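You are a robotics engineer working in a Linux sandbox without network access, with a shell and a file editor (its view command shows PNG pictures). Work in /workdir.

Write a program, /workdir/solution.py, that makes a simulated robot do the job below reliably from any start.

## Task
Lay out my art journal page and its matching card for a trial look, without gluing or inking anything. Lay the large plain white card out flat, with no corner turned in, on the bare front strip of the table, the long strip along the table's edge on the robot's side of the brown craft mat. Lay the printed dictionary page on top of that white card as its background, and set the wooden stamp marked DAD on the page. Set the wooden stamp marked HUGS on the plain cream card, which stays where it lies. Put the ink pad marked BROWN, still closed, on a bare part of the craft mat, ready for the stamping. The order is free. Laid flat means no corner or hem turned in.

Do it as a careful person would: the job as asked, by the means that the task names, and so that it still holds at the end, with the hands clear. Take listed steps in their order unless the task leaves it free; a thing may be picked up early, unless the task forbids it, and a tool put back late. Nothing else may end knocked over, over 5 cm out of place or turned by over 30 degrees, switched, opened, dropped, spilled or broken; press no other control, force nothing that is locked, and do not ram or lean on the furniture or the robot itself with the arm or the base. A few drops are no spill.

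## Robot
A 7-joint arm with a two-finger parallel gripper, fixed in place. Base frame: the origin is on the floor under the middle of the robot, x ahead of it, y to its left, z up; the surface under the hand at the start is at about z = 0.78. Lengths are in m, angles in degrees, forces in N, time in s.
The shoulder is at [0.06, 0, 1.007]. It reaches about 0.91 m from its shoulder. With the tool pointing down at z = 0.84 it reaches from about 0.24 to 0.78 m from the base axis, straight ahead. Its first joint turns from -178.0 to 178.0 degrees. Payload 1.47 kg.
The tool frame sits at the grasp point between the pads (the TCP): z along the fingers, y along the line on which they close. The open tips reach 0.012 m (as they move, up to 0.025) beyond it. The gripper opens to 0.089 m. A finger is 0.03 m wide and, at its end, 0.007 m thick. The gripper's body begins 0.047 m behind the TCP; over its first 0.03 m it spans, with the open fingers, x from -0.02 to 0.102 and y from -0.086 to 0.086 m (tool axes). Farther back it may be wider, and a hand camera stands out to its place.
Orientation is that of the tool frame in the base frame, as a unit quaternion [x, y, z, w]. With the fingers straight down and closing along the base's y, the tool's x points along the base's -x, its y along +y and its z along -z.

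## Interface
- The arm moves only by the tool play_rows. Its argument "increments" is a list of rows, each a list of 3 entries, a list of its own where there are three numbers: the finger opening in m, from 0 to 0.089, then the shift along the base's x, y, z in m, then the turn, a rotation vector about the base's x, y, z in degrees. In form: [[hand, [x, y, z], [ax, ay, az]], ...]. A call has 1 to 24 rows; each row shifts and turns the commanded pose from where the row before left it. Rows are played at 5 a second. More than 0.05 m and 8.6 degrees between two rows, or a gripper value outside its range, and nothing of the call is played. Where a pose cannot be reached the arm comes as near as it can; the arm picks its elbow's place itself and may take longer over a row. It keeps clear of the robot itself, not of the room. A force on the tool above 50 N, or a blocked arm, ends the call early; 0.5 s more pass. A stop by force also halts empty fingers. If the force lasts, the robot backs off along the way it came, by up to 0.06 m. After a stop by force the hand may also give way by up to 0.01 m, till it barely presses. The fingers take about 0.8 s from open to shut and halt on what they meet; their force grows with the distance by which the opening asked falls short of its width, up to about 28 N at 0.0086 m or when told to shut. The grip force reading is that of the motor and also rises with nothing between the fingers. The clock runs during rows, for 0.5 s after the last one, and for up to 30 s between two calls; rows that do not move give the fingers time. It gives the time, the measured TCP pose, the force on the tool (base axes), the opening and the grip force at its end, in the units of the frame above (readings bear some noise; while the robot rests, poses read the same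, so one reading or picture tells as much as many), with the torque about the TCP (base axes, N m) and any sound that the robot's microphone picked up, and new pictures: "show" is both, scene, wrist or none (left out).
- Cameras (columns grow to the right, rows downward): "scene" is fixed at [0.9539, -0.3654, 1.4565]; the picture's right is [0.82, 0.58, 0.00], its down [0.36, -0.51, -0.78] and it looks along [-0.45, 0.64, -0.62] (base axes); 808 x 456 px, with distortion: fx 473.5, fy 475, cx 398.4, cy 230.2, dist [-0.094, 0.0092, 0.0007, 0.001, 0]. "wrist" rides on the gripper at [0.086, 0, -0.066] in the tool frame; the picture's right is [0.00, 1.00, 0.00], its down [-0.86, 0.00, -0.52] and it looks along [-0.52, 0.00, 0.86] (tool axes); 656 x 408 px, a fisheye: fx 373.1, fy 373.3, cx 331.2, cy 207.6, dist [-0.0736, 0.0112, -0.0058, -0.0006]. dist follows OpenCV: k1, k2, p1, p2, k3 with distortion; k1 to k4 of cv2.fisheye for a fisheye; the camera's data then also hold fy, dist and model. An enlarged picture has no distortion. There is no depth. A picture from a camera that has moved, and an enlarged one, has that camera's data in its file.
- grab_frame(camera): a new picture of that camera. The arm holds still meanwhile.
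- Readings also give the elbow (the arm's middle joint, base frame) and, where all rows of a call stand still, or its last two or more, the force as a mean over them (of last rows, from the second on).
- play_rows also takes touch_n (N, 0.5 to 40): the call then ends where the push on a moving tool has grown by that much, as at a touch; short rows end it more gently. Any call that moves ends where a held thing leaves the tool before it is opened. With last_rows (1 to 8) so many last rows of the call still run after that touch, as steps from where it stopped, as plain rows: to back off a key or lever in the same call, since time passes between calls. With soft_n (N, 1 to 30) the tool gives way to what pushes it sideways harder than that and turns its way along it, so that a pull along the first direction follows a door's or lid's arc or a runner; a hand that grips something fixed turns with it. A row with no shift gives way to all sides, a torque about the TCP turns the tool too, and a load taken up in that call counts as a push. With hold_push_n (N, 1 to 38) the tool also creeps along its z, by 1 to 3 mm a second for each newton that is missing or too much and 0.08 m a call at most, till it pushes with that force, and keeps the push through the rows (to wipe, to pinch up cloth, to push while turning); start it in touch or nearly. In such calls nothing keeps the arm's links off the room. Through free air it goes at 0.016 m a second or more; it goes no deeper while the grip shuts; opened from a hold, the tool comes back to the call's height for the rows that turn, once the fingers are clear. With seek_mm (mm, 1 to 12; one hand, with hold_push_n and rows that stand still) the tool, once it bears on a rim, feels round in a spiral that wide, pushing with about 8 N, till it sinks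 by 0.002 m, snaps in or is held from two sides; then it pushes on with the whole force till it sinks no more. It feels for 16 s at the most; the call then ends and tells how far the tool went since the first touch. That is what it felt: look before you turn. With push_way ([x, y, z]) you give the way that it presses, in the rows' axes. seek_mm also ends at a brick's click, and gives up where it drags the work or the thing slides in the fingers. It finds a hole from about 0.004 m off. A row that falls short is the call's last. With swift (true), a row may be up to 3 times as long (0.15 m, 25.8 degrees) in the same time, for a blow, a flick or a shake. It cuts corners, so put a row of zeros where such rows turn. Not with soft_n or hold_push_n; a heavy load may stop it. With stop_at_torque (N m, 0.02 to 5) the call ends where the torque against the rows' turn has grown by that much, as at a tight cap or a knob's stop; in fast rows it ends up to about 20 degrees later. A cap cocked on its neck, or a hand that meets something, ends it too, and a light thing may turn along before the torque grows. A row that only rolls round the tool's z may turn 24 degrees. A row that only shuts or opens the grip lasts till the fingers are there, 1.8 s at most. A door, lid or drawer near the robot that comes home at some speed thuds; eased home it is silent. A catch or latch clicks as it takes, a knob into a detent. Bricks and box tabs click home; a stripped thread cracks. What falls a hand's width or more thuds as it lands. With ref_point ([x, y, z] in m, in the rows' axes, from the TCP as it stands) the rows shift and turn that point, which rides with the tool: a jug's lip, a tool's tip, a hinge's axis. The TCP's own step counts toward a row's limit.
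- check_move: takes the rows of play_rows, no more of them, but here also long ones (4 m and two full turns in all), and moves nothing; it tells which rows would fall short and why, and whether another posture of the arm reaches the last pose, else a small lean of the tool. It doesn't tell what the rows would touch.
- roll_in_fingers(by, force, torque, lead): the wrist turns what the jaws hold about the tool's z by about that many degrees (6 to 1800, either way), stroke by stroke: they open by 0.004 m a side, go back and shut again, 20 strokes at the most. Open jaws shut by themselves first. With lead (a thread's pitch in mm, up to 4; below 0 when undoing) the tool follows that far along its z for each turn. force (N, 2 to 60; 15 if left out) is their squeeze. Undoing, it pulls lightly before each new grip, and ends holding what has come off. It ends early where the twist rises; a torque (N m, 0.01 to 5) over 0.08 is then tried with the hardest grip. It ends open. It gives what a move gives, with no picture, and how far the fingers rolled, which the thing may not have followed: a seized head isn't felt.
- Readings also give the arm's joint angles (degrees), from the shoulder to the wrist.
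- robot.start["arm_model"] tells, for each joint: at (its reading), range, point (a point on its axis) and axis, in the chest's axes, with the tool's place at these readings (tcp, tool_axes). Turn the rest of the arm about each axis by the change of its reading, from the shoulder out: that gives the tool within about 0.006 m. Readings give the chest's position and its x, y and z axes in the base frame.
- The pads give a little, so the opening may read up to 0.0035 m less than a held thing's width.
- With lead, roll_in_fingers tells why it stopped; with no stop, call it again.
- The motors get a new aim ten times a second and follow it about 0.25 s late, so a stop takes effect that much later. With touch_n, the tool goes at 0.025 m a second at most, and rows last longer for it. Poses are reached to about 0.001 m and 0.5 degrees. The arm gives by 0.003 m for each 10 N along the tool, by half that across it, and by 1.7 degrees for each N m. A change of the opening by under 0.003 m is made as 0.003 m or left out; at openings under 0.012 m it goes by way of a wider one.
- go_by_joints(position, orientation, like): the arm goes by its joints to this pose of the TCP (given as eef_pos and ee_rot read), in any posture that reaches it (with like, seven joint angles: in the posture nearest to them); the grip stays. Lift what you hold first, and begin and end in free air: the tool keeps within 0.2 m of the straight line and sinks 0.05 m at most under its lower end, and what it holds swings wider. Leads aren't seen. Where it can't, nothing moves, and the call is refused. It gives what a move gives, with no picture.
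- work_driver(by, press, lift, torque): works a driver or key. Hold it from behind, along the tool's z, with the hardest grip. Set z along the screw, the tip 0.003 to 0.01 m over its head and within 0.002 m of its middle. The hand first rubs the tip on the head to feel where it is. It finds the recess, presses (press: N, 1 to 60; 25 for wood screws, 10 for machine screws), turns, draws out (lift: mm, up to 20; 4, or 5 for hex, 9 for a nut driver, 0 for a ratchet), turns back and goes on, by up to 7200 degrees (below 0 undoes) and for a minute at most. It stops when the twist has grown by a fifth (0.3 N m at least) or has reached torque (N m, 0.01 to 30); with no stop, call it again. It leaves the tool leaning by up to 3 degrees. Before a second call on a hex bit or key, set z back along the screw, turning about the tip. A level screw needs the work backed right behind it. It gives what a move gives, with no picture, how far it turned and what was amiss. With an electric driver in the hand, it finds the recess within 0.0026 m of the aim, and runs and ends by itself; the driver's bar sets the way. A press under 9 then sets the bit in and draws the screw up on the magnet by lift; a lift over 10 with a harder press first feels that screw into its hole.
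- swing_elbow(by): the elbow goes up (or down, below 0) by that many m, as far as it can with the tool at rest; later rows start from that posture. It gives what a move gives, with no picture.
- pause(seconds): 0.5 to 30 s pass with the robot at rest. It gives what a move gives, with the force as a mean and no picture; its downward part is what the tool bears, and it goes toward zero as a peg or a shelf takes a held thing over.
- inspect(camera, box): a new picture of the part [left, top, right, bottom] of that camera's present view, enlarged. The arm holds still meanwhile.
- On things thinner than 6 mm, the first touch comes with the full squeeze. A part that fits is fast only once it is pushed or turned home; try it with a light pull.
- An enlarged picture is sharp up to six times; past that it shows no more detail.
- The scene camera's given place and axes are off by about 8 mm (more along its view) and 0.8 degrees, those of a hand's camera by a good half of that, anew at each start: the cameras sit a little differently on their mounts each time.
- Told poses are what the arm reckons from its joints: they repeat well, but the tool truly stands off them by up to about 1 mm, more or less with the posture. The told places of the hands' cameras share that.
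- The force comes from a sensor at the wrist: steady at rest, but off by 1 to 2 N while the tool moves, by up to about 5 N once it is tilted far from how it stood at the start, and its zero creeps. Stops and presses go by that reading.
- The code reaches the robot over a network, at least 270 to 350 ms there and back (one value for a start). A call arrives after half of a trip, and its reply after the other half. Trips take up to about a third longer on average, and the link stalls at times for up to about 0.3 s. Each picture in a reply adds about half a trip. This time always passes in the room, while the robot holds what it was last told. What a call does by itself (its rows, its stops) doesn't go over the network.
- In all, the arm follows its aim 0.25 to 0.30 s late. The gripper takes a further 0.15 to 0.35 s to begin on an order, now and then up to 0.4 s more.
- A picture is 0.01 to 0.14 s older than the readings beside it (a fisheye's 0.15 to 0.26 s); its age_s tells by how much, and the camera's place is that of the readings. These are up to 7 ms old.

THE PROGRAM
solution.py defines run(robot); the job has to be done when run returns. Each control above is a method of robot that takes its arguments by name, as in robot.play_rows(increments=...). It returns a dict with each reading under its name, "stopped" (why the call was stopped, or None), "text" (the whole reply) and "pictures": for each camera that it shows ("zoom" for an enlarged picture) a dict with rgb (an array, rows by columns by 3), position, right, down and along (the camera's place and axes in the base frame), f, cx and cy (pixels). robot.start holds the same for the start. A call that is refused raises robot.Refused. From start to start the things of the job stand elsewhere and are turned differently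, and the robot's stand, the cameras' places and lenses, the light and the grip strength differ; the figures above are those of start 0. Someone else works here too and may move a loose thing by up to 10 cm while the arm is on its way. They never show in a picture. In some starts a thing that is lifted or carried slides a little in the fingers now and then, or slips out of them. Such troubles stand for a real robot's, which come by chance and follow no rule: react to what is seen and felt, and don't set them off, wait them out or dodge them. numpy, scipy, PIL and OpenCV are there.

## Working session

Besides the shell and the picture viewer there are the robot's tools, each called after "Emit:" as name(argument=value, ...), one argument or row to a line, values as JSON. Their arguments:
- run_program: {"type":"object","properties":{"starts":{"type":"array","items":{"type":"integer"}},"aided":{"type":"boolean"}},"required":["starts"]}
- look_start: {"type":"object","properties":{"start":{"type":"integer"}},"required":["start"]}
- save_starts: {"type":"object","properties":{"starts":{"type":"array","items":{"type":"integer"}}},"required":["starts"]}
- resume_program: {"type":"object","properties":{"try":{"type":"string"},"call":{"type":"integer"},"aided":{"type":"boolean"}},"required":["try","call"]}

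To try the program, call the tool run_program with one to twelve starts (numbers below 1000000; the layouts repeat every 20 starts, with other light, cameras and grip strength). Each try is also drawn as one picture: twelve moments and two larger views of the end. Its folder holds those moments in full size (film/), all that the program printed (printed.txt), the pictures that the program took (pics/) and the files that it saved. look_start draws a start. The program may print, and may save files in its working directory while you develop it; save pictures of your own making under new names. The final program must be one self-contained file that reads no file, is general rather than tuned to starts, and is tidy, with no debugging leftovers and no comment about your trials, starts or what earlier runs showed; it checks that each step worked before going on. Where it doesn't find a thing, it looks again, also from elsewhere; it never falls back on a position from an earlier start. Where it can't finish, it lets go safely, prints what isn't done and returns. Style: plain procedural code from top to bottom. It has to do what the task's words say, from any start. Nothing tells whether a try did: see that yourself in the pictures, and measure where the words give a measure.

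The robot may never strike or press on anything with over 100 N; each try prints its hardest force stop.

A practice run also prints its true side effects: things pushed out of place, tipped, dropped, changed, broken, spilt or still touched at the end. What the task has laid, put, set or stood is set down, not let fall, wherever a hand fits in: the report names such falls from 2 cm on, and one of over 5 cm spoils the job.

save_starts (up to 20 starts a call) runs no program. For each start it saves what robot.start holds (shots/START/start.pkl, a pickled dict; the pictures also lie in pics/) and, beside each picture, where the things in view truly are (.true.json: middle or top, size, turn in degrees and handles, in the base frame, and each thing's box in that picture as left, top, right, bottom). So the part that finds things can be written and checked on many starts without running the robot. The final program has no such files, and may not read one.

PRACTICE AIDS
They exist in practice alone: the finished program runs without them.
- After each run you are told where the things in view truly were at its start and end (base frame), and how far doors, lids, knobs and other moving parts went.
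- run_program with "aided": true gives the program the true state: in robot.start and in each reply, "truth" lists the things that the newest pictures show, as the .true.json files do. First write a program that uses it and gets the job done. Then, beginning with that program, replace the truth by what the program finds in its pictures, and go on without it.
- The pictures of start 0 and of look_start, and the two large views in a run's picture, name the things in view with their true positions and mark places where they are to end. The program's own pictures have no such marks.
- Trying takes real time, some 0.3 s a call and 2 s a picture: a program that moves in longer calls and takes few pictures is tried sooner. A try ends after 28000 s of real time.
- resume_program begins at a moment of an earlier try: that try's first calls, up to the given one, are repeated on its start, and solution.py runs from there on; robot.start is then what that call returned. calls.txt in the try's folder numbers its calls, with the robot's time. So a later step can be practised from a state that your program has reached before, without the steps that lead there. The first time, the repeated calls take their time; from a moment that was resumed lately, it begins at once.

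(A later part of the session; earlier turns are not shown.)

View /workdir/v/g1.png

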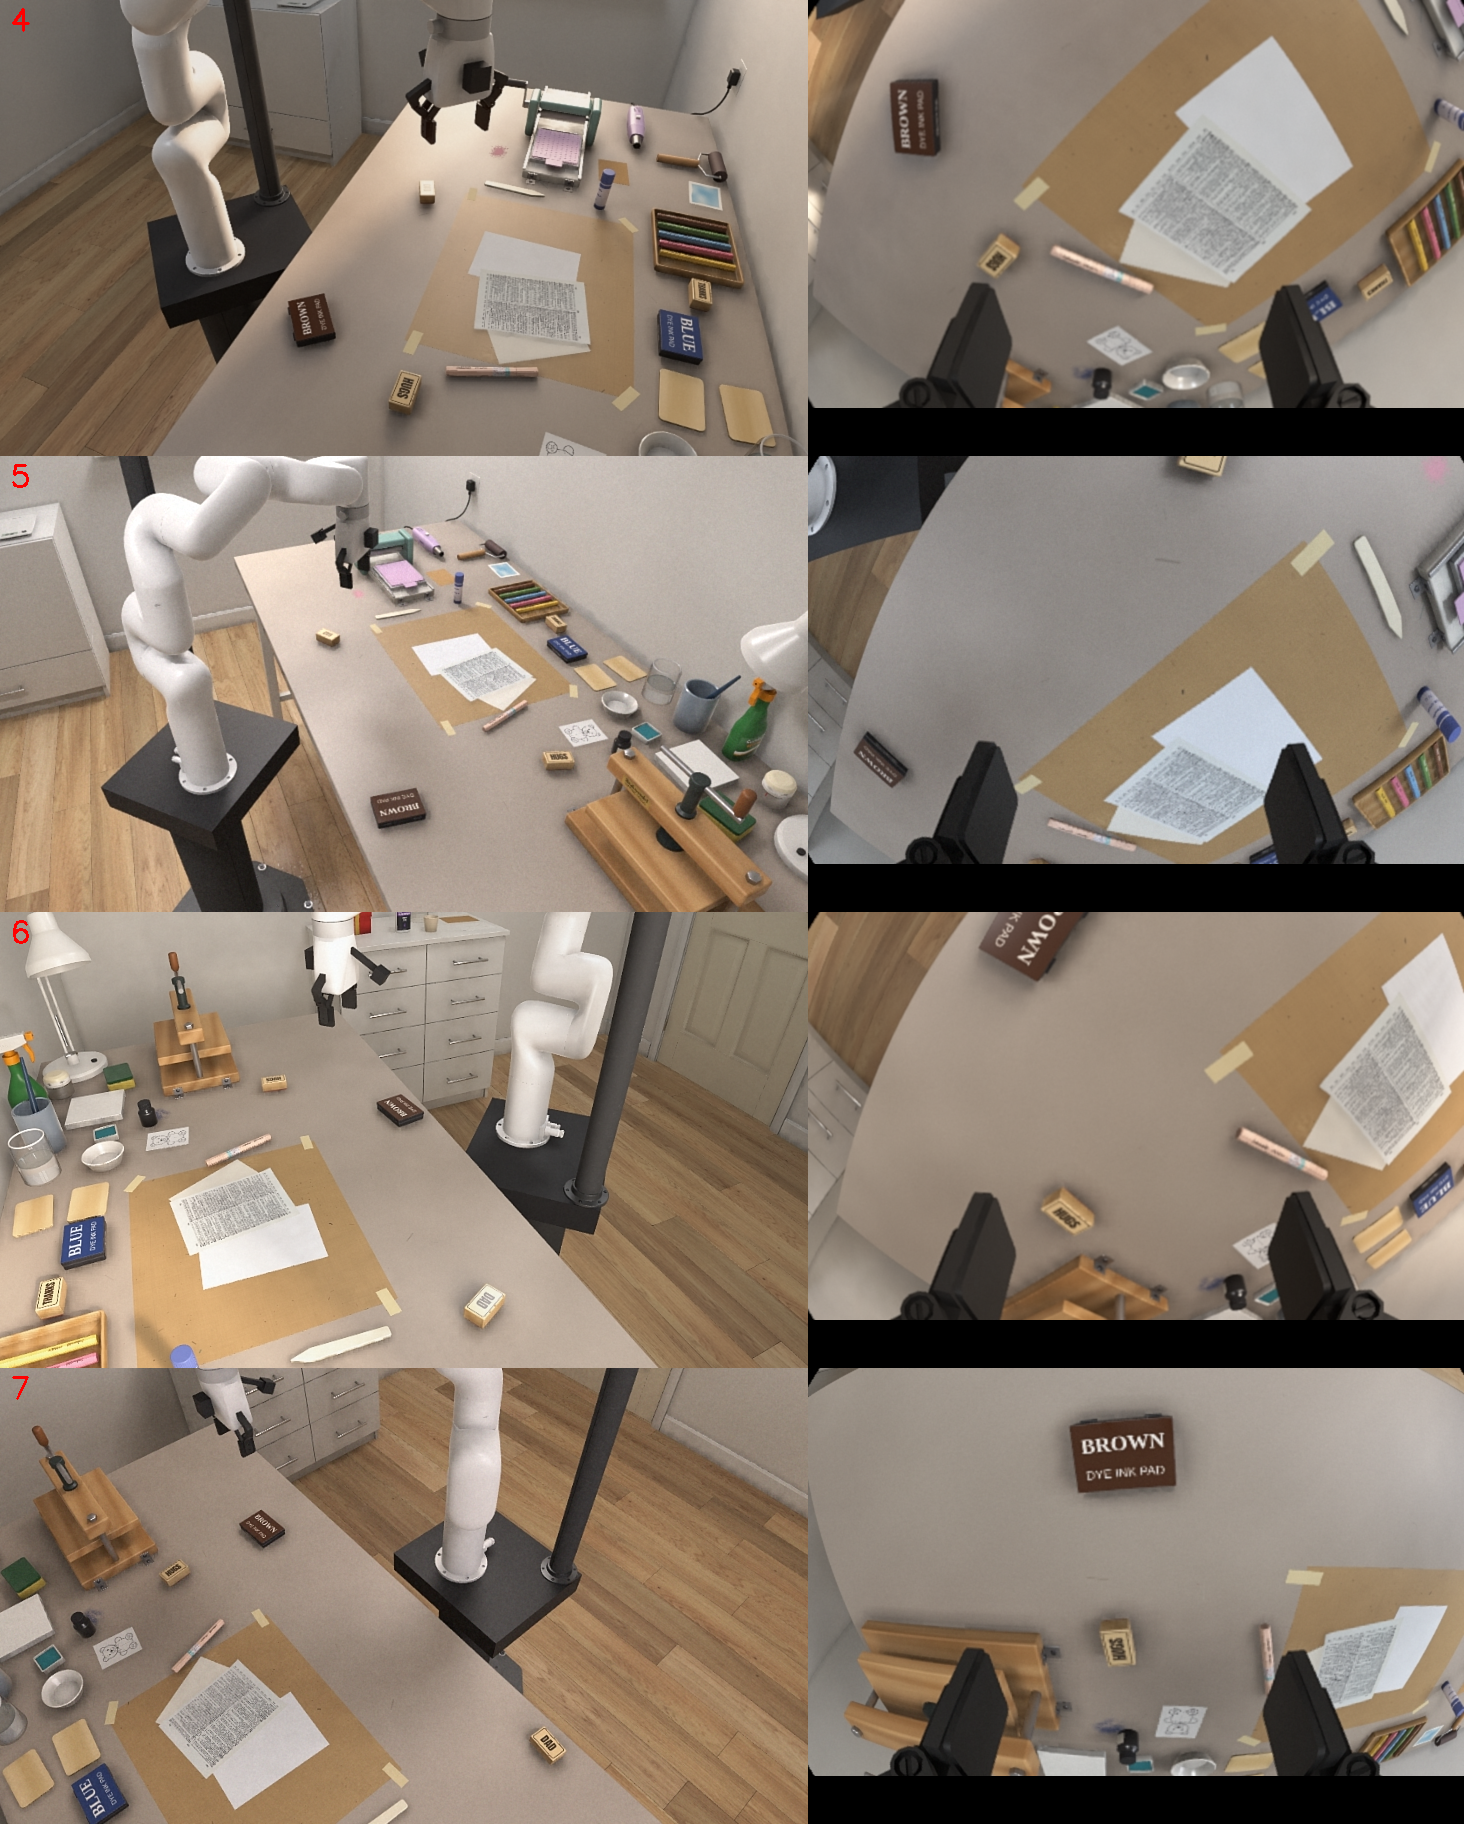

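View /workdir/v/g2.png

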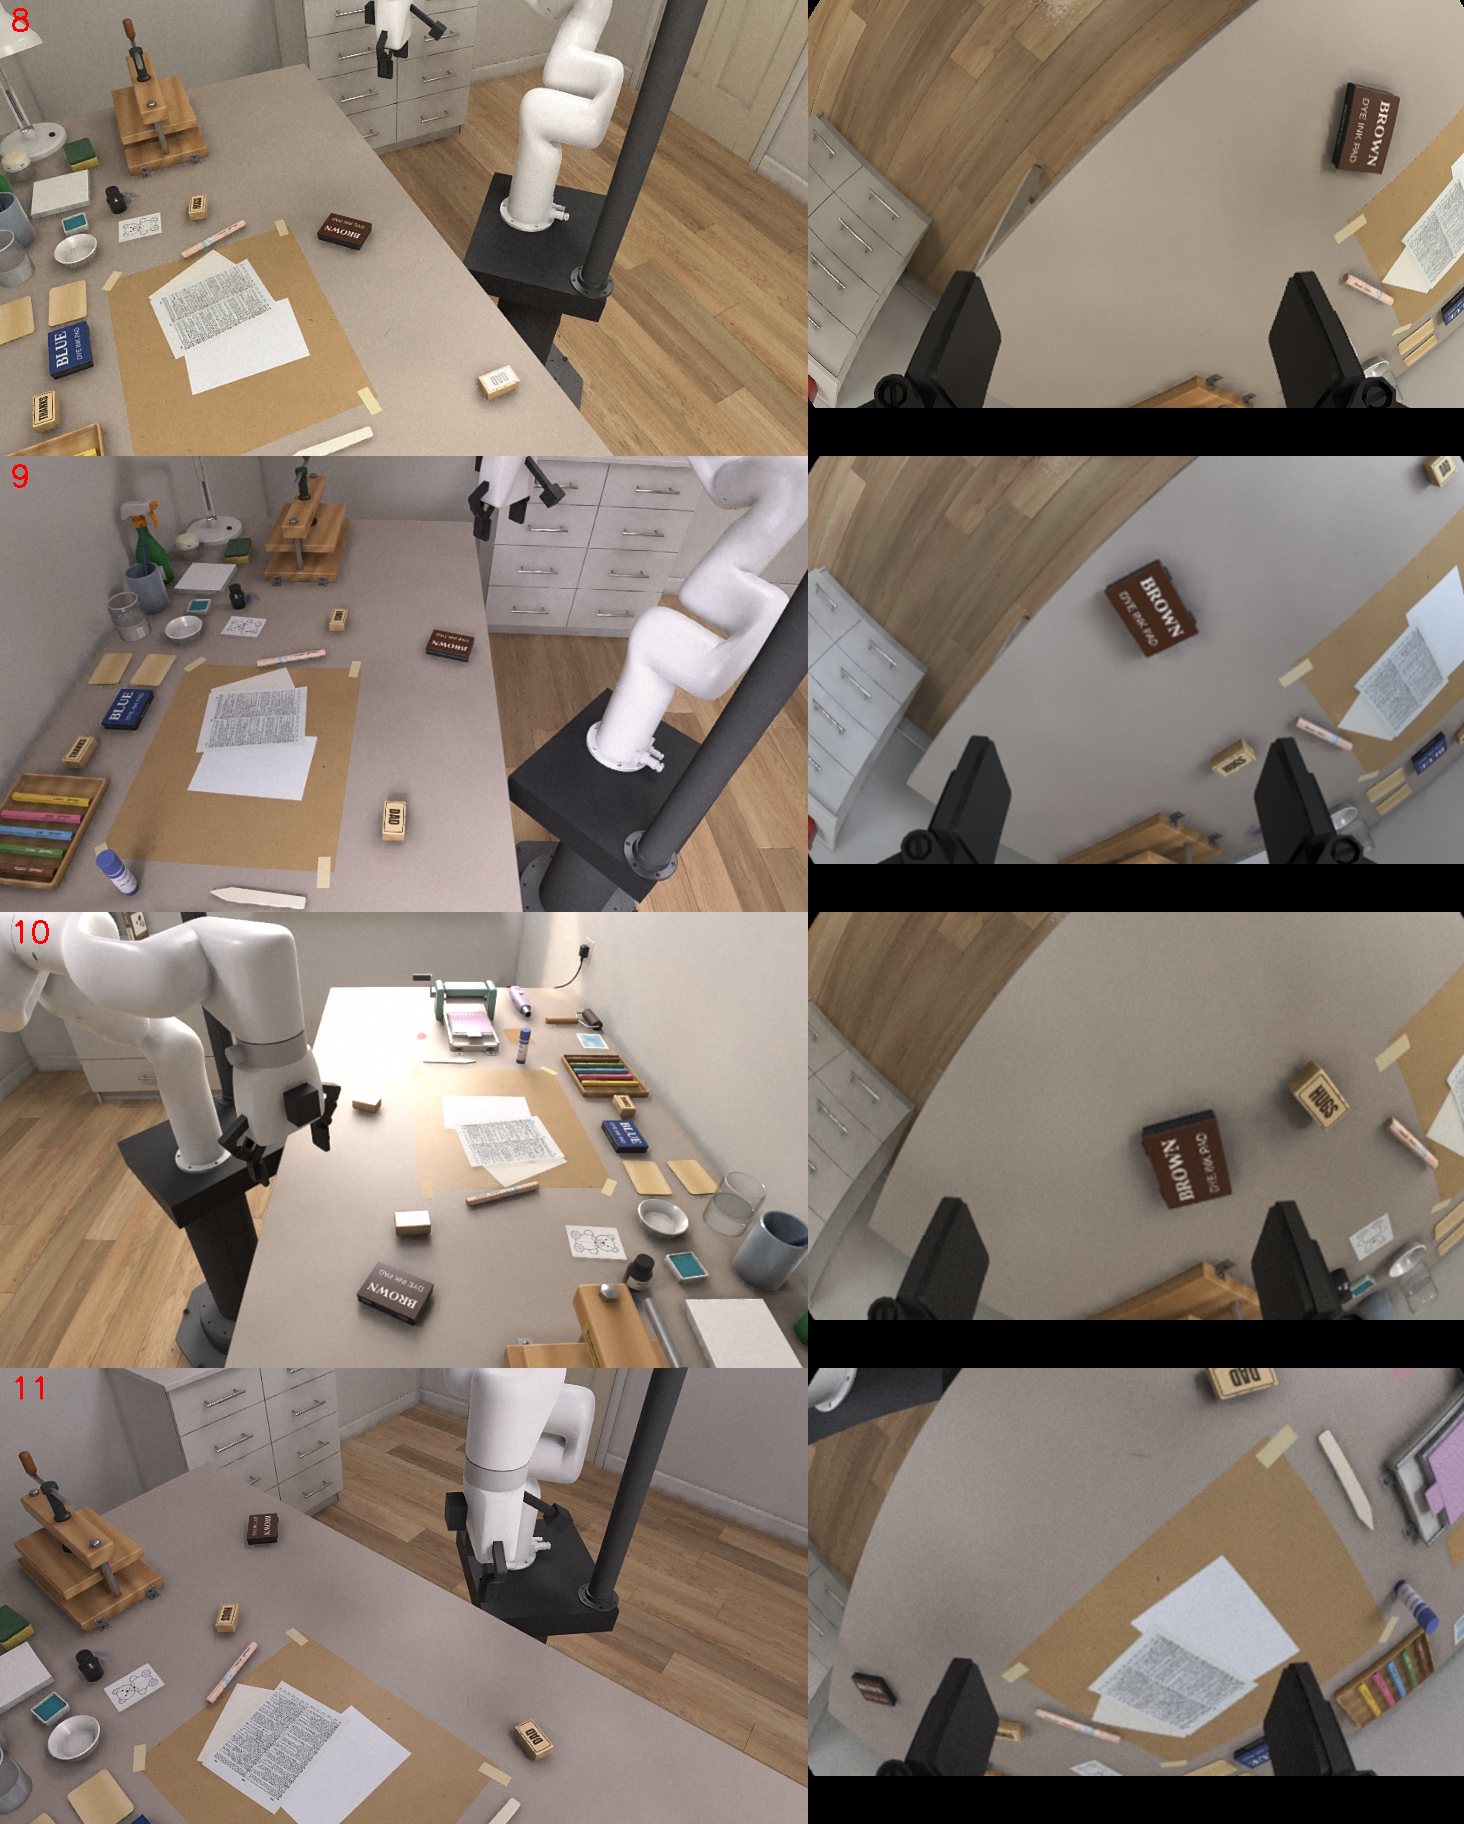

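```bash
cd /workdir; python3 -c "
import json,pickle,numpy as np
# table frame: u along mat long axis, v from the front edge inward
for s in range(20):
    t=json.load(open(f'shots/{s}/pics/000_scene.true.json'))['things']
    d=pickle.load(open(f'shots/{s}/start.pkl','rb'))
    m=[x for x in t if x['name']=='craft mat'][0]
    a=np.radians(m['yaw']); U=np.array([np.cos(a),np.sin(a)]); V=np.array([-U[1],U[0]]); o=np.array(m['top'][:2])
    f=lambda p:'(%.3f,%.3f)'%((np.array(p[:2])-o)@U,(np.array(p[:2])-o)@V)
    out='%2d yaw %.0f z %.3f base%s '%(s,m['yaw'],m['top'][2],f([0,0]))
    for x in t:
        if x['name'] in ('rubber stamp','ink pad'): out+='%s%s r%.2f y%.0f '%(x['name'][:3],f(x['centre']),np.hypot(*x['centre'][:2]),x['yaw']-m['yaw'])
    print(out)
    if s<3:
      for x in t:
        if 'corners' in x: print('     ',x['name'],f(x['centre']),[f(c) for c in x['own_corners']])
        if x['name'].startswith('table'): print('     strip',f(x['top']))
names=set()
for s in range(20):
    for x in json.load(open(f'shots/{s}/pics/000_scene.true.json'))['things']: names.add((x['name'],str(x.get('size'))))
print(names)
"
```

```text
 0 yaw -45 z 0.780 base(-0.020,-0.800) rub(-0.149,-0.241) r0.57 y92 rub(0.520,-0.209) r0.80 y63 ink(0.307,-0.335) r0.57 y18 
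      white journal card (-0.030,-0.020) ['(-0.103,-0.119)', '(0.037,-0.124)', '(0.045,0.078)', '(-0.095,0.085)']
     strip (0.030,-0.340)
      dictionary page (0.078,0.007) ['(0.015,-0.103)', '(0.168,-0.082)', '(0.139,0.117)', '(-0.013,0.096)']
      cream card panel (0.140,0.021) ['(0.128,-0.077)', '(0.226,-0.025)', '(0.152,0.118)', '(0.053,0.067)']
 1 yaw -45 z 0.780 base(0.030,-0.800) rub(-0.342,-0.315) r0.61 y17 rub(0.489,-0.086) r0.85 y-73 ink(0.327,-0.264) r0.61 y156 
      white journal card (-0.029,-0.019) ['(-0.103,-0.117)', '(0.036,-0.124)', '(0.045,0.079)', '(-0.095,0.085)']
     strip (0.030,-0.340)
      dictionary page (0.078,0.007) ['(0.015,-0.103)', '(0.169,-0.081)', '(0.140,0.117)', '(-0.012,0.097)']
      cream card panel (0.140,0.021) ['(0.129,-0.076)', '(0.227,-0.025)', '(0.153,0.119)', '(0.054,0.068)']
 2 yaw -45 z 0.780 base(-0.020,-0.750) rub(-0.047,-0.269) r0.48 y-115 rub(0.460,-0.129) r0.78 y220 ink(0.390,-0.296) r0.61 y34 
      white journal card (-0.029,-0.019) ['(-0.103,-0.117)', '(0.037,-0.123)', '(0.045,0.079)', '(-0.094,0.086)']
     strip (0.030,-0.339)
      dictionary page (0.078,0.008) ['(0.015,-0.103)', '(0.169,-0.081)', '(0.140,0.117)', '(-0.012,0.097)']
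      cream card panel (0.141,0.022) ['(0.128,-0.076)', '(0.227,-0.025)', '(0.153,0.119)', '(0.054,0.068)']
 3 yaw -45 z 0.780 base(-0.020,-0.800) rub(-0.431,-0.349) r0.61 y-20 rub(0.343,-0.039) r0.84 y215 ink(0.214,-0.381) r0.48 y-72 
 4 yaw -45 z 0.780 base(0.081,-0.700) rub(-0.182,-0.273) r0.50 y18 rub(0.336,-0.153) r0.60 y0 ink(0.248,-0.357) r0.38 y216 
 5 yaw -45 z 0.780 base(0.080,-0.750) rub(-0.217,-0.320) r0.52 y211 rub(0.426,-0.011) r0.82 y70 ink(0.409,-0.376) r0.50 y-98 
 6 yaw -45 z 0.780 base(0.081,-0.700) rub(-0.301,-0.297) r0.56 y117 rub(0.492,-0.164) r0.68 y82 ink(0.253,-0.403) r0.34 y9 
 7 yaw -90 z 0.780 base(0.080,-0.700) rub(-0.373,-0.419) r0.53 y174 rub(0.458,-0.086) r0.72 y-82 ink(0.447,-0.318) r0.53 y185 
 8 yaw -45 z 0.780 base(0.030,-0.750) rub(-0.298,-0.374) r0.50 y87 rub(0.359,-0.025) r0.80 y-15 ink(0.149,-0.288) r0.48 y43 
 9 yaw -45 z 0.780 base(0.030,-0.750) rub(-0.141,-0.277) r0.50 y180 rub(0.383,-0.121) r0.72 y178 ink(0.304,-0.379) r0.46 y75 
10 yaw -45 z 0.780 base(0.030,-0.700) rub(-0.050,-0.299) r0.41 y-113 rub(0.326,-0.206) r0.58 y94 ink(0.464,-0.236) r0.64 y-117 
11 yaw -45 z 0.780 base(0.030,-0.750) rub(-0.245,-0.257) r0.56 y-23 rub(0.361,-0.111) r0.72 y131 ink(0.542,-0.353) r0.65 y138 
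12 yaw -45 z 0.780 base(0.030,-0.750) rub(-0.187,-0.252) r0.54 y182 rub(0.536,-0.133) r0.80 y-117 ink(0.424,-0.421) r0.51 y-57 
13 yaw -45 z 0.780 base(0.030,-0.750) rub(-0.100,-0.291) r0.48 y-63 rub(0.339,-0.071) r0.75 y166 ink(0.537,-0.438) r0.60 y180 
14 yaw -45 z 0.780 base(-0.020,-0.700) rub(-0.263,-0.298) r0.47 y167 rub(0.313,-0.194) r0.61 y64 ink(0.567,-0.375) r0.67 y143 
15 yaw -45 z 0.780 base(-0.020,-0.700) rub(-0.147,-0.348) r0.37 y-19 rub(0.495,-0.175) r0.74 y48 ink(0.327,-0.290) r0.54 y209 
16 yaw -45 z 0.780 base(0.080,-0.800) rub(-0.037,-0.416) r0.40 y165 rub(0.421,-0.136) r0.75 y214 ink(0.127,-0.243) r0.56 y85 
17 yaw -45 z 0.780 base(0.030,-0.750) rub(-0.341,-0.379) r0.53 y73 rub(0.537,-0.195) r0.75 y-52 ink(0.513,-0.412) r0.59 y15 
18 yaw -45 z 0.780 base(0.030,-0.700) rub(-0.239,-0.243) r0.53 y18 rub(0.339,-0.136) r0.64 y22 ink(0.576,-0.404) r0.62 y-106 
19 yaw -45 z 0.780 base(0.030,-0.750) rub(-0.161,-0.445) r0.36 y-96 rub(0.345,-0.124) r0.70 y89 ink(0.402,-0.375) r0.53 y-96 
{('marker cap', '[0.015, 0.014, 0.035]'), ('rubber stamp', '[0.06, 0.035, 0.026]'), ('screw handle', 'None'), ('brown ink pad lid', 'None'), ('press crank', 'None'), ('table front strip', '[1.68, 0.22]'), ('craft mat', '[0.42, 0.34]'), ('marker', '[0.015, 0.014, 0.142]'), ('dictionary page', 'None'), ('ink pad', '[0.095, 0.068, 0.017]'), ('burnisher', '[0.145, 0.022, 0.006]'), ('white journal card', 'None'), ('cream card panel', 'None')}
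```

```bash
cd /workdir; python3 -c "
import json,pickle,numpy as np
for s in range(20):
    d=pickle.load(open(f'shots/{s}/start.pkl','rb'))
    p=d['eef_pos']; w=d['pictures']['wrist']; sc=d['pictures']['scene']
    print(s,p,'az %.0f'%np.degrees(np.arctan2(p[1],p[0]-.06)),d['joint angles'],d['chest position'],'f %.0f %.0f'%(w['f'],sc['f']),sc['rgb'].shape, np.round(d['arm_model']['point'][0],3))
"; python3 -c "
from PIL import ImageFont, features
print(features.check('freetype2'), ImageFont.load_default(20))"; python3 -c "import mujoco" ; pip list 2>/dev/null | head -50
```

```text
0 [0.3709, 0.1982, 1.1053] az 33 [59.5, -22.6, -21.1, 114.8, -7.9, 86.4, -139.6] [0.0001, -0.0, 1.0069] f 373 474 (456, 808, 3) [0.06 0.   0.  ]
1 [0.2249, 0.2949, 1.0891] az 61 [60.4, -27.0, 0.3, 122.6, 0.1, 84.5, -119.4] [-0.0001, -0.0001, 1.0071] f 373 490 (456, 808, 3) [0.06 0.   0.  ]
2 [0.1687, 0.4657, 1.0939] az 77 [76.2, 0.2, 0.7, 95.9, 0.0, 83.9, -103.2] [0.0, -0.0001, 1.0071] f 373 507 (456, 808, 3) [0.06 0.   0.  ]
3 [0.4826, 0.0181, 1.0169] az 2 [86.5, -37.7, -66.2, 117.7, -34.6, 81.6, -148.5] [0.0001, 0.0, 1.0072] f 373 474 (456, 808, 3) [0.06 0.   0.  ]
4 [0.3534, 0.4, 1.0982] az 54 [53.1, 4.0, 0.6, 90.6, 0.1, 85.4, -126.2] [0.0001, -0.0, 1.0071] f 373 514 (456, 808, 3) [0.06 0.   0.  ]
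5 [0.2116, 0.4623, 1.0341] az 72 [69.4, 1.4, 2.5, 104.3, -0.1, 74.3, -108.2] [0.0002, -0.0001, 1.0069] f 373 576 (456, 808, 3) [0.06 0.   0.  ]
6 [0.4278, 0.1775, 1.0504] az 26 [76.9, -20.2, -43.5, 117.3, -14.1, 77.8, -141.8] [0.0001, -0.0001, 1.007] f 373 544 (456, 808, 3) [0.06 0.   0.  ]
7 [0.3929, -0.3529, 1.0744] az -47 [-44.4, 1.1, -2.3, 98.0, 0.1, 80.7, 133.3] [-0.0001, -0.0, 1.007] f 373 576 (456, 808, 3) [0.06 0.   0.  ]
8 [0.3917, -0.0079, 1.0577] az -1 [81.7, -61.2, -48.3, 124.9, -41.9, 101.6, -137.0] [-0.0001, 0.0001, 1.0071] f 373 571 (456, 808, 3) [0.06 0.   0.  ]
9 [0.3834, 0.0504, 1.1029] az 9 [81.1, -49.0, -43.0, 119.0, -31.6, 99.6, -136.0] [0.0001, 0.0001, 1.007] f 373 512 (456, 808, 3) [0.06 0.   0.  ]
10 [0.5008, -0.0347, 1.0102] az -5 [88.3, -43.1, -71.3, 114.2, -40.6, 84.3, -151.9] [-0.0, 0.0002, 1.0072] f 373 476 (456, 808, 3) [0.06 0.   0.  ]
11 [0.2505, 0.4476, 1.0824] az 67 [66.0, 1.5, 0.9, 96.2, -0.1, 82.2, -113.0] [-0.0, 0.0, 1.007] f 373 563 (456, 808, 3) [0.06 0.   0.  ]
12 [0.2939, 0.3781, 1.0478] az 58 [58.0, -6.8, 0.2, 111.1, 0.0, 75.7, -121.8] [0.0002, 0.0001, 1.0069] f 373 436 (456, 808, 3) [0.06 0.   0.  ]
13 [0.4328, 0.0829, 1.0797] az 13 [86.5, -38.9, -52.3, 115.5, -29.8, 90.6, -139.1] [-0.0002, -0.0002, 1.0069] f 373 576 (456, 808, 3) [0.06 0.   0.  ]
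14 [0.4189, 0.0261, 1.0696] az 4 [79.0, -46.2, -50.0, 120.2, -33.6, 93.0, -142.6] [-0.0002, -0.0, 1.0071] f 373 576 (456, 808, 3) [0.06 0.   0.  ]
15 [0.4146, 0.3366, 1.0451] az 44 [41.8, 1.9, 1.8, 101.8, -0.1, 76.4, -136.4] [0.0, -0.0, 1.0069] f 373 576 (456, 808, 3) [0.06 0.   0.  ]
16 [0.08, 0.449, 1.0939] az 87 [86.8, -5.5, 0.6, 102.2, 0.1, 83.3, -92.7] [0.0, 0.0001, 1.0071] f 373 540 (456, 808, 3) [0.06 0.   0.  ]
17 [0.4456, 0.1815, 1.0511] az 25 [93.7, -22.3, -57.8, 113.5, -19.1, 79.5, -138.6] [0.0, 0.0, 1.007] f 373 562 (456, 808, 3) [0.06 0.   0.  ]
18 [0.3957, 0.0527, 1.0967] az 9 [81.4, -47.1, -45.1, 118.5, -31.5, 97.5, -137.4] [-0.0001, 0.0001, 1.0072] f 373 523 (456, 808, 3) [0.06 0.   0.  ]
19 [0.5281, 0.0577, 1.0405] az 7 [102.4, -28.1, -79.4, 105.1, -27.9, 81.5, -151.2] [0.0001, 0.0002, 1.007] f 373 471 (456, 808, 3) [0.06 0.   0.  ]
True <PIL.ImageFont.FreeTypeFont object at 0x7fcf4ea017f0>
```

```bash
cd /workdir; mkdir -p dev; cat > dev/lib0.py <<'EOF'
import numpy as np, cv2, pickle, json
from scipy.spatial.transform import Rotation as Rot
np.set_printoptions(precision=4, suppress=True, linewidth=200)
S = {}
def axes(yaw, tilt=0.0):
    a, t = np.radians(yaw), np.radians(tilt)
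    h = np.array([np.cos(a), np.sin(a), 0.0]); up = np.array([0, 0, 1.0])
    x = h*np.cos(t) + up*np.sin(t); z = h*np.sin(t) - up*np.cos(t)
    return Rot.from_matrix(np.column_stack([x, np.cross(z, x), z]))
def note(r):
    S['r'] = r; return r
def pos(): return np.array(S['r']['eef_pos'], float)
def rot(): return Rot.from_quat(S['r']['ee_rot'])
def az(p): return np.degrees(np.arctan2(p[1], p[0]-0.06))
def play(robot, rows, **kw):
    for i in range(0, len(rows), 24):
        r = note(robot.play_rows(increments=rows[i:i+24], **kw))
        if r['stopped']: break
    return r
def rows_to(p, R=None, hand=None, step=0.045, turn=8.0):
    hand = S['hand'] if hand is None else hand
    S['hand'] = hand
    d = np.asarray(p, float) - pos()
    w = np.zeros(3) if R is None else (R*rot().inv()).as_rotvec(degrees=True)
    n = int(max(1, np.ceil(np.linalg.norm(d)/step), np.ceil(np.linalg.norm(w)/turn)))
    return [[hand, (d/n).tolist(), (w/n).tolist()]]*n
def move(robot, p, R=None, hand=None, step=0.045, turn=8.0, **kw):
    return play(robot, rows_to(p, R, hand, step, turn), **kw)
def still(robot, n=3, hand=None, **kw):
    if hand is not None: S['hand'] = hand
    return play(robot, [[S['hand'], [0,0,0], [0,0,0]]]*n, **kw)
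def jump(robot, p, R):
    a = az(p)
    yaw = np.degrees(np.arctan2(*R.as_matrix()[1::-1, 0]))
    rel = (yaw - a + 180) % 360 - 180
    return note(robot.go_by_joints(position=list(map(float,p)), orientation=R.as_quat().tolist(), like=[a, 0, 0, 100, 0, 80, -rel]))
def show(tag):
    r = S['r']
    print(tag, 't', r['time'], 'p', r['eef_pos'], 'F', r['ft_force'], 'T', r['torque'], 'open', r['opening'], 'q', r['joint angles'], 'stop', r['stopped'])
def table(truth):
    m = [x for x in truth if x['name']=='craft mat'][0]
    a = np.radians(m['yaw']); S['U'] = np.array([np.cos(a), np.sin(a), 0]); S['V'] = np.array([-np.sin(a), np.cos(a), 0]); S['O'] = np.array(m['top']); S['yaw'] = m['yaw']
def W(u, v, h=0.0): return S['O'] + u*S['U'] + v*S['V'] + [0,0,h]
def UV(p): d = np.array(p)-S['O']; return np.array([d@S['U'], d@S['V'], d[2]])
def things(r):
    t = r['truth']
    return t['things'] if isinstance(t, dict) else t
def papers(robot, tag=''):
    r = robot.grab_frame(camera='scene')
    for x in things(r):
        if 'own_corners' in x:
            c = np.array([UV(k) for k in x['own_corners']]); e = c[1]-c[0]+c[2]-c[3]
            print('   ', tag, x['name'][:5], UV(x['centre'])[:2].round(3), 'yaw %.1f' % np.degrees(np.arctan2(e[1], e[0])), 'z', c[:,2].round(3), 'top', x['top_z'], 'open', x['lies_open'])
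    return r
EOF
cat > dev/e1.py <<'EOF'
def run(robot):
    note(robot.start); S['hand'] = 0.089
    print(type(robot.start['truth']))
    table(things(robot.start))
    Y = S['yaw'] + 90
    r = jump(robot, W(0.03, -0.05, 0.28), axes(Y, 30)); show('view'); print(r['text'])
    r = robot.grab_frame(camera='wrist'); print(r['text'])
    r = robot.inspect(camera='wrist', box=[200, 80, 460, 280]); print({k:(v if k!='rgb' else v.shape) for k,v in r['pictures']['zoom'].items()})
    move(robot, W(0.03, -0.33, 0.06), axes(Y)); show('over')
    for hand in (0.089, 0.06, 0.03, 0.0):
        still(robot, 5, hand); show('hand')
        move(robot, W(0.03, -0.33, 0.035), axes(Y))
        r = move(robot, W(0.03, -0.33, 0.0), step=0.004, touch_n=2); show('touch %.3f' % hand)
        print(r['text']) if hand == 0.089 else None
        still(robot, 3); show('  rest')
        move(robot, W(0.03, -0.33, 0.05), axes(Y))
    papers(robot, 'start')
    # both fingers on the overlap of page and card
    still(robot, 5, 0.08)
    move(robot, W(0.022, -0.01, 0.05), axes(Y-90)); show('above')
    move(robot, W(0.022, -0.01, 0.025), axes(Y-90))
    r = move(robot, W(0.022, -0.01, 0.0), step=0.003, touch_n=2); show('touch')
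    still(robot, 4, hold_push_n=4); show('push')
    papers(robot, 'pressed')
    for i in range(2):
        r = move(robot, pos() - 0.03*S['V'], step=0.005, hold_push_n=4, show='wrist'); show('drag')
        papers(robot, 'drag')
    move(robot, pos() + [0,0,0.05], step=0.01); 
    papers(robot, 'lifted')
    r = move(robot, W(0.03, -0.1, 0.25), axes(Y, 30), show='wrist'); show('view')
EOF
cat dev/lib0.py dev/e1.py > solution.py
```

```text
(no output)
```

Emit:
run_program(
  starts=[4],
  aided=true,
)

```text
start 4: the program ran to its end; ended at 61 s after 38 calls; force stops 1, the hardest at 50 N; side effects: none; picture: runs/002_start4/film.png
truly, at the start (base frame, m): white journal card middle [0.404, 0.558, 0.781], its own corners [[0.282, 0.541, 0.781], [0.376, 0.438, 0.781], [0.526, 0.575, 0.781], [0.432, 0.678, 0.781]], 100% lying open; table front strip top [0.219, 0.29, 0.78], turned -45.0 degrees; dictionary page middle [0.499, 0.502, 0.781], its own corners [[0.376, 0.468, 0.781], [0.5, 0.375, 0.783], [0.62, 0.536, 0.783], [0.498, 0.628, 0.781]], 100% lying open; rubber stamp middle [0.116, 0.488, 0.793], turned -27.0 degrees; rubber stamp middle [0.567, 0.206, 0.793], turned -45.0 degrees; cream card panel middle [0.553, 0.467, 0.781], its own corners [[0.475, 0.407, 0.781], [0.581, 0.373, 0.781], [0.63, 0.528, 0.781], [0.524, 0.561, 0.781]], 100% lying open; ink pad middle [0.361, 0.124, 0.788], turned 171.0 degrees; craft mat top [0.438, 0.552, 0.78], turned -45.0 degrees; marker middle [0.589, 0.348, 0.787], turned -28.0 degrees; brown ink pad lid middle [0.361, 0.124, 0.798], turned to -0.0 degrees (shut 0.0, open 105.0); marker cap middle [0.617, 0.401, 0.787], turned -28.0 degrees
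truly, at the end (base frame, m): white journal card middle [0.364, 0.516, 0.781], its own corners [[0.242, 0.5, 0.781], [0.336, 0.396, 0.781], [0.486, 0.533, 0.781], [0.392, 0.636, 0.781]], 100% lying open; table front strip top [0.219, 0.29, 0.78], turned -45.0 degrees; dictionary page middle [0.458, 0.46, 0.781], its own corners [[0.336, 0.426, 0.781], [0.46, 0.333, 0.782], [0.579, 0.494, 0.783], [0.457, 0.587, 0.781]], 100% lying open; rubber stamp middle [0.116, 0.488, 0.793], turned -27.0 degrees; rubber stamp middle [0.567, 0.206, 0.793], turned -45.0 degrees; cream card panel middle [0.553, 0.467, 0.781], its own corners [[0.475, 0.407, 0.781], [0.581, 0.373, 0.781], [0.63, 0.528, 0.781], [0.524, 0.561, 0.781]], 100% lying open; ink pad middle [0.361, 0.124, 0.788], turned 171.0 degrees; craft mat top [0.438, 0.552, 0.78], turned -45.0 degrees; marker middle [0.589, 0.348, 0.787], turned -28.0 degrees; marker cap middle [0.617, 0.401, 0.787], turned -28.0 degrees; burnisher middle [0.186, 0.688, 0.783], turned 42.0 degrees; glue stick cap middle [0.325, 0.827, 0.863], turned -45.0 degrees; brown ink pad lid middle [0.361, 0.124, 0.798], turned to -0.0 degrees (shut 0.0, open 105.0); glue stick middle [0.325, 0.827, 0.823], turned -45.0 degrees; blue ink pad lid middle [0.682, 0.682, 0.798], turned to -0.0 degrees (shut 0.0, open 105.0); ink pad middle [0.682, 0.682, 0.788], turned -45.0 degrees
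truly, parts that move: brown ink pad lid turns from 0 (shut) to 105 (open) degrees: -0 at the start, -0 to -0 on the way, -0 at the end; blue ink pad lid turns from 0 (shut) to 105 (open) degrees: -0 at the start, -0 to -0 on the way, -0 at the end
ow the measured one
  rest t 36.9 p [0.2257, 0.2977, 0.8042] F [-0.1, -0.2, 1.0] T [0.03, -0.04, 0.01] open 0.0 q [23.6, -7.6, 38.6, 154.7, 8.9, 31.7, 9.4] stop None
    start white [-0.028 -0.02 ] yaw -2.6 z [0.001 0.001 0.001 0.001] top 0.781 open 1.0
    start dicti [0.078 0.008] yaw 8.1 z [0.001 0.003 0.003 0.001] top 0.783 open 1.0
    start cream [0.141 0.021] yaw 27.5 z [0.001 0.001 0.001 0.001] top 0.781 open 1.0
above t 44.6 p [0.4453, 0.53, 0.8298] F [0.0, 0.0, 0.4] T [0.03, -0.01, -0.01] open 0.0799 q [41.8, 46.1, 18.3, 74.6, -15.5, 61.6, 107.2] stop None
touch t 47.5 p [0.4468, 0.5297, 0.7968] F [0.2, -0.3, 0.7] T [0.02, 0.03, 0.01] open 0.0799 q [41.6, 48.7, 17.7, 75.9, -15.5, 57.6, 107.0] stop stopped in row 5: the force on the tool changed by as much as was asked; the commanded pose now lies on the row's line, as far along as the tool got
push t 49.2 p [0.4472, 0.53, 0.7964] F [0.0, -0.6, 4.1] T [-0.11, 0.12, 0.01] open 0.0804 q [41.7, 48.9, 17.7, 75.5, -15.5, 57.8, 107.0] stop None
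    pressed white [-0.028 -0.02 ] yaw -2.5 z [0.001 0.001 0.001 0.001] top 0.781 open 1.0
    pressed dicti [0.078 0.008] yaw 7.8 z [0.002 0.003 0.003 0.001] top 0.783 open 1.0
    pressed cream [0.141 0.021] yaw 27.5 z [0.001 0.001 0.001 0.001] top 0.781 open 1.0
drag t 51.7 p [0.4265, 0.5099, 0.7961] F [0.7, 0.5, 4.1] T [-0.02, 0.03, 0.0] open 0.0804 q [40.3, 42.9, 18.1, 86.4, -15.2, 52.8, 108.2] stop None
    drag white [-0.029 -0.046] yaw -2.6 z [0.001 0.001 0.001 0.001] top 0.781 open 1.0
    drag dicti [ 0.078 -0.02 ] yaw 7.5 z [0.002 0.002 0.003 0.001] top 0.787 open 1.0
    drag cream [0.141 0.021] yaw 27.5 z [0.001 0.001 0.001 0.001] top 0.781 open 1.0
drag t 54.3 p [0.4063, 0.4885, 0.7961] F [0.8, 0.7, 4.0] T [-0.03, 0.05, 0.0] open 0.0804 q [39.1, 37.5, 18.6, 95.7, -14.8, 48.8, 109.0] stop None
    drag white [-0.028 -0.076] yaw -2.7 z [0.001 0.001 0.001 0.001] top 0.781 open 1.0
    drag dicti [ 0.079 -0.049] yaw 7.6 z [0.002 0.002 0.003 0.   ] top 0.788 open 1.0
    drag cream [0.141 0.021] yaw 27.5 z [0.001 0.001 0.001 0.001] top 0.781 open 1.0
    lifted white [-0.027 -0.078] yaw -2.8 z [0.001 0.001 0.001 0.001] top 0.781 open 1.0
    lifted dicti [ 0.079 -0.051] yaw 7.9 z [0.001 0.002 0.003 0.001] top 0.783 open 1.0
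    lifted cream [0.141 0.021] yaw 27.5 z [0.001 0.001 0.001 0.001] top 0.781 open 1.0
view t 60.6 p [0.3892, 0.4596, 1.0292] F [-0.3, 0.1, 0.1] T [0.0, -0.04, -0.03] open 0.0799 q [27.3, -2.8, 28.0, 121.1, -8.0, 31.9, 16.3] stop None
```

```bash
cd /workdir; ls runs/002_start4 runs/002_start4/pics; head -60 runs/002_start4/printed.txt | cut -c1-330
```

```text
runs/002_start4:
calls.txt
film
film.png
pics
printed.txt
solution.py

runs/002_start4/pics:
000_scene.json
000_scene.png
000_wrist.json
000_wrist.png
002_wrist.json
002_wrist.png
003_zoom.json
003_zoom.png
031_scene.json
031_scene.png
038_scene.json
038_scene.png
039_wrist.json
039_wrist.png
040_scene.json
040_scene.png
041_wrist.json
041_wrist.png
042_scene.json
042_scene.png
044_scene.json
044_scene.png
045_wrist.json
045_wrist.png
<class 'list'>
view t 3.8 p [0.4236, 0.4954, 1.0598] F [-0.6, 0.1, 0.5] T [-0.03, -0.04, -0.05] open 0.0888 q [19.7, 6.8, 36.9, 106.4, -14.7, 39.2, 19.3] stop None
time: 3.8
eef_pos: [0.4236, 0.4954, 1.0598]
ee_rot: [0.892, 0.37, 0.24, -0.099]
ft_force: [-0.6, 0.1, 0.5]
torque: [-0.03, -0.04, -0.05]
opening: 0.0888
grip_force: 0.0
joint angles: [19.7, 6.8, 36.9, 106.4, -14.7, 39.2, 19.3]
elbow: [0.121, 0.055, 1.293]
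chest position: [0.0001, -0.0, 1.0071]
chest axes: [[1.0, 0.0, 0.0], [0.0, 1.0, 0.0], [0.0, 0.0, 1.0]]
taken
{'position': array([0.453 , 0.5253, 1.1597]), 'right': array([ 0.7061, -0.7082,  0.001 ]), 'down': array([-0.708 , -0.7059,  0.0207]), 'along': array([-0.014 , -0.0154, -0.9998]), 'f': 847.7, 'cx': 331.3, 'cy': 401.0, 'age_s': 0.24, 'rgb': (656, 656, 3)}
over t 7.1 p [0.2258, 0.2974, 0.8395] F [0.2, -0.3, -0.3] T [0.04, 0.03, 0.01] open 0.0888 q [26.0, -14.8, 36.1, 153.0, 13.5, 39.9, 5.7] stop None
hand t 8.9 p [0.2263, 0.2978, 0.8399] F [0.0, 0.0, 0.0] T [0.01, 0.01, 0.01] open 0.0888 q [26.0, -14.7, 36.0, 152.9, 13.4, 40.0, 5.7] stop None
touch 0.089 t 12.3 p [0.2254, 0.2973, 0.7919] F [0.2, -0.1, 0.6] T [0.05, 0.02, 0.0] open 0.0888 q [23.1, -4.8, 38.8, 155.2, 6.3, 28.7, 11.2] stop stopped in row 8: the force on the tool changed by as much as was asked; the commanded pose now lies on the row's line, as far along as the tool got
time: 12.3
eef_pos: [0.2254, 0.2973, 0.7919]
ee_rot: [0.924, 0.383, -0.001, 0.0]
ft_force: [0.2, -0.1, 0.6]
torque: [0.05, 0.02, 0.0]
opening: 0.0888
grip_force: 0.1
joint angles: [23.1, -4.8, 38.8, 155.2, 6.3, 28.7, 11.2]
elbow: [0.0618, 0.037, 1.302]
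joints allow a turn about the tool's z of: [190.0, -190.0]
chest position: [0.0001, -0.0, 1.0071]
chest axes: [[1.0, 0.0, 0.0], [0.0, 1.0, 0.0], [0.0, 0.0, 1.0]]
stopped in row 8: the force on the tool changed by as much as was asked; the commanded pose now lies on the row's line, as far along as the tool got
  rest t 13.8 p [0.2254, 0.2974, 0.792] F [0.4, -0.1, 0.1] T [0.02, 0.06, 0.01] open 0.0888 q [23.1, -4.8, 38.8, 155.2, 6.2, 28.7, 11.4] stop None
hand t 17.0 p [0.226, 0.2978, 0.8292] F [-0.2, -0.2, -0.1] T [0.03, -0.03, 0.01] open 0.0601 q [25.3, -12.9, 36.9, 153.6, 12.6, 37.5, 6.4] stop None
touch 0.060 t 20.1 p [0.2259, 0.2976, 0.8007] F [0.2, -0.6, 1.4] T [0.04, 0.04, 0.02] open 0.0601 q [23.5, -6.8, 38.6, 154.9, 8.3, 30.8, 9.7] stop stopped in row 6: the force on the tool changed by as much as was asked; the commanded pose now lies on the row's line, as far along as the tool got
  rest t 21.5 p [0.2259, 0.2976, 0.8008] F [0.3, -0.1, 0.9] T [0.02, 0.04, 0.0] open 0.0601 q [23.5, -6.8, 38.6, 154.9, 8.3, 30.8, 9.7] stop None
hand t 25.0 p [0.2258, 0.297, 0.8296] F [0.0, -0.3, 0.0] T [0.05, 0.0, 0.01] open 0.03 q [25.3, -13.1, 36.9, 153.7, 12.8, 37.6, 6.2] stop None
touch 0.030 t 27.8 p [0.2262, 0.2973, 0.8048] F [0.3, -0.2, 0.6] T [0.04, 0.0, 0.02] open 0.03 q [23.8, -7.9, 38.4, 155.0, 9.5, 31.3, 8.9] stop stopped in row 5: the force on the tool changed by as much as was asked; the commanded pose now lies on the row's line, as far along as the tool got
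  rest t 29.2 p [0.2262, 0.2972, 0.8048] F [0.2, -0.2, 0.3] T [0.04, 0.03, 0.02] open 0.03 q [23.9, -8.0, 38.4, 155.1, 9.6, 31.2, 8.8] stop None
hand t 32.7 p [0.2259, 0.2972, 0.8297] F [0.1, -0.3, -0.1] T [0.05, 0.02, 0.01] open 0.0 q [25.2, -13.0, 37.0, 153.6, 12.7, 37.7, 6.4] stop None
touch 0.000 t 35.4 p [0.2261, 0.2974, 0.8043] F [0.6, -1.4, 2.7] T [0.03, -0.02, -0.01] open 0.0013 q [23.6, -7.6, 38.6, 154.7, 8.9, 31.8, 9.4] stop stopped in row 5: the force on the tool passed its limit at 50 N (the readings are from after the stop); the commanded pose is now the measured one
  rest t 36.9 p [0.2257, 0.2977, 0.8042] F [-0.1, -0.2, 1.0] T [0.03, -0.04, 0.01] open 0.0 q [23.6, -7.6, 38.6, 154.7, 8.9, 31.7, 9.4] stop None
    start white [-0.028 -0.02 ] yaw -2.6 z [0.001 0.001 0.001 0.001] top 0.781 open 1.0
    start dicti [0.078 0.008] yaw 8.1 z [0.001 0.003 0.003 0.001] top 0.783 open 1.0
    start cream [0.141 0.021] yaw 27.5 z [0.001 0.001 0.001 0.001] top 0.781 open 1.0
above t 44.6 p [0.4453, 0.53, 0.8298] F [0.0, 0.0, 0.4] T [0.03, -0.01, -0.01] open 0.0799 q [41.8, 46.1, 18.3, 74.6, -15.5, 61.6, 107.2] stop None
touch t 47.5 p [0.4468, 0.5297, 0.7968] F [0.2, -0.3, 0.7] T [0.02, 0.03, 0.01] open 0.0799 q [41.6, 48.7, 17.7, 75.9, -15.5, 57.6, 107.0] stop stopped in row 5: the force on the tool changed by as much as was asked; the commanded pose now lies on the row's line, as far along as the tool got
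push t 49.2 p [0.4472, 0.53, 0.7964] F [0.0, -0.6, 4.1] T [-0.11, 0.12, 0.01] open 0.0804 q [41.7, 48.9, 17.7, 75.5, -15.5, 57.8, 107.0] stop None
    pressed white [-0.028 -0.02 ] yaw -2.5 z [0.001 0.001 0.001 0.001] top 0.781 open 1.0
    pressed dicti [0.078 0.008] yaw 7.8 z [0.002 0.003 0.003 0.001] top 0.783 open 1.0
    pressed cream [0.141 0.021] yaw 27.5 z [0.001 0.001 0.001 0.001] top 0.781 open 1.0
drag t 51.7 p [0.4265, 0.5099, 0.7961] F [0.7, 0.5, 4.1] T [-0.02, 0.03, 0.0] open 0.0804 q [40.3, 42.9, 18.1, 86.4, -15.2, 52.8, 108.2] stop None
    drag white [-0.029 -0.046] yaw -2.6 z [0.001 0.001 0.001 0.001] top 0.781 open 1.0
    drag dicti [ 0.078 -0.02 ] yaw 7.5 z [0.002 0.002 0.003 0.001] top 0.787 open 1.0
    drag cream [0.141 0.021] yaw 27.5 z [0.001 0.001 0.001 0.001] top 0.781 open 1.0
drag t 54.3 p [0.4063, 0.4885, 0.7961] F [0.8, 0.7, 4.0] T [-0.03, 0.05, 0.0] open 0.0804 q [39.1, 37.5, 18.6, 95.7, -14.8, 48.8, 109.0] stop None
    drag white [-0.028 -0.076] yaw -2.7 z [0.001 0.001 0.001 0.001] top 0.781 open 1.0
    drag dicti [ 0.079 -0.049] yaw 7.6 z [0.002 0.002 0.003 0.   ] top 0.788 open 1.0
    drag cream [0.141 0.021] yaw 27.5 z [0.001 0.001 0.001 0.001] top 0.781 open 1.0
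    lifted white [-0.027 -0.078] yaw -2.8 z [0.001 0.001 0.001 0.001] top 0.781 open 1.0
    lifted dicti [ 0.079 -0.051] yaw 7.9 z [0.001 0.002 0.003 0.001] top 0.783 open 1.0
```

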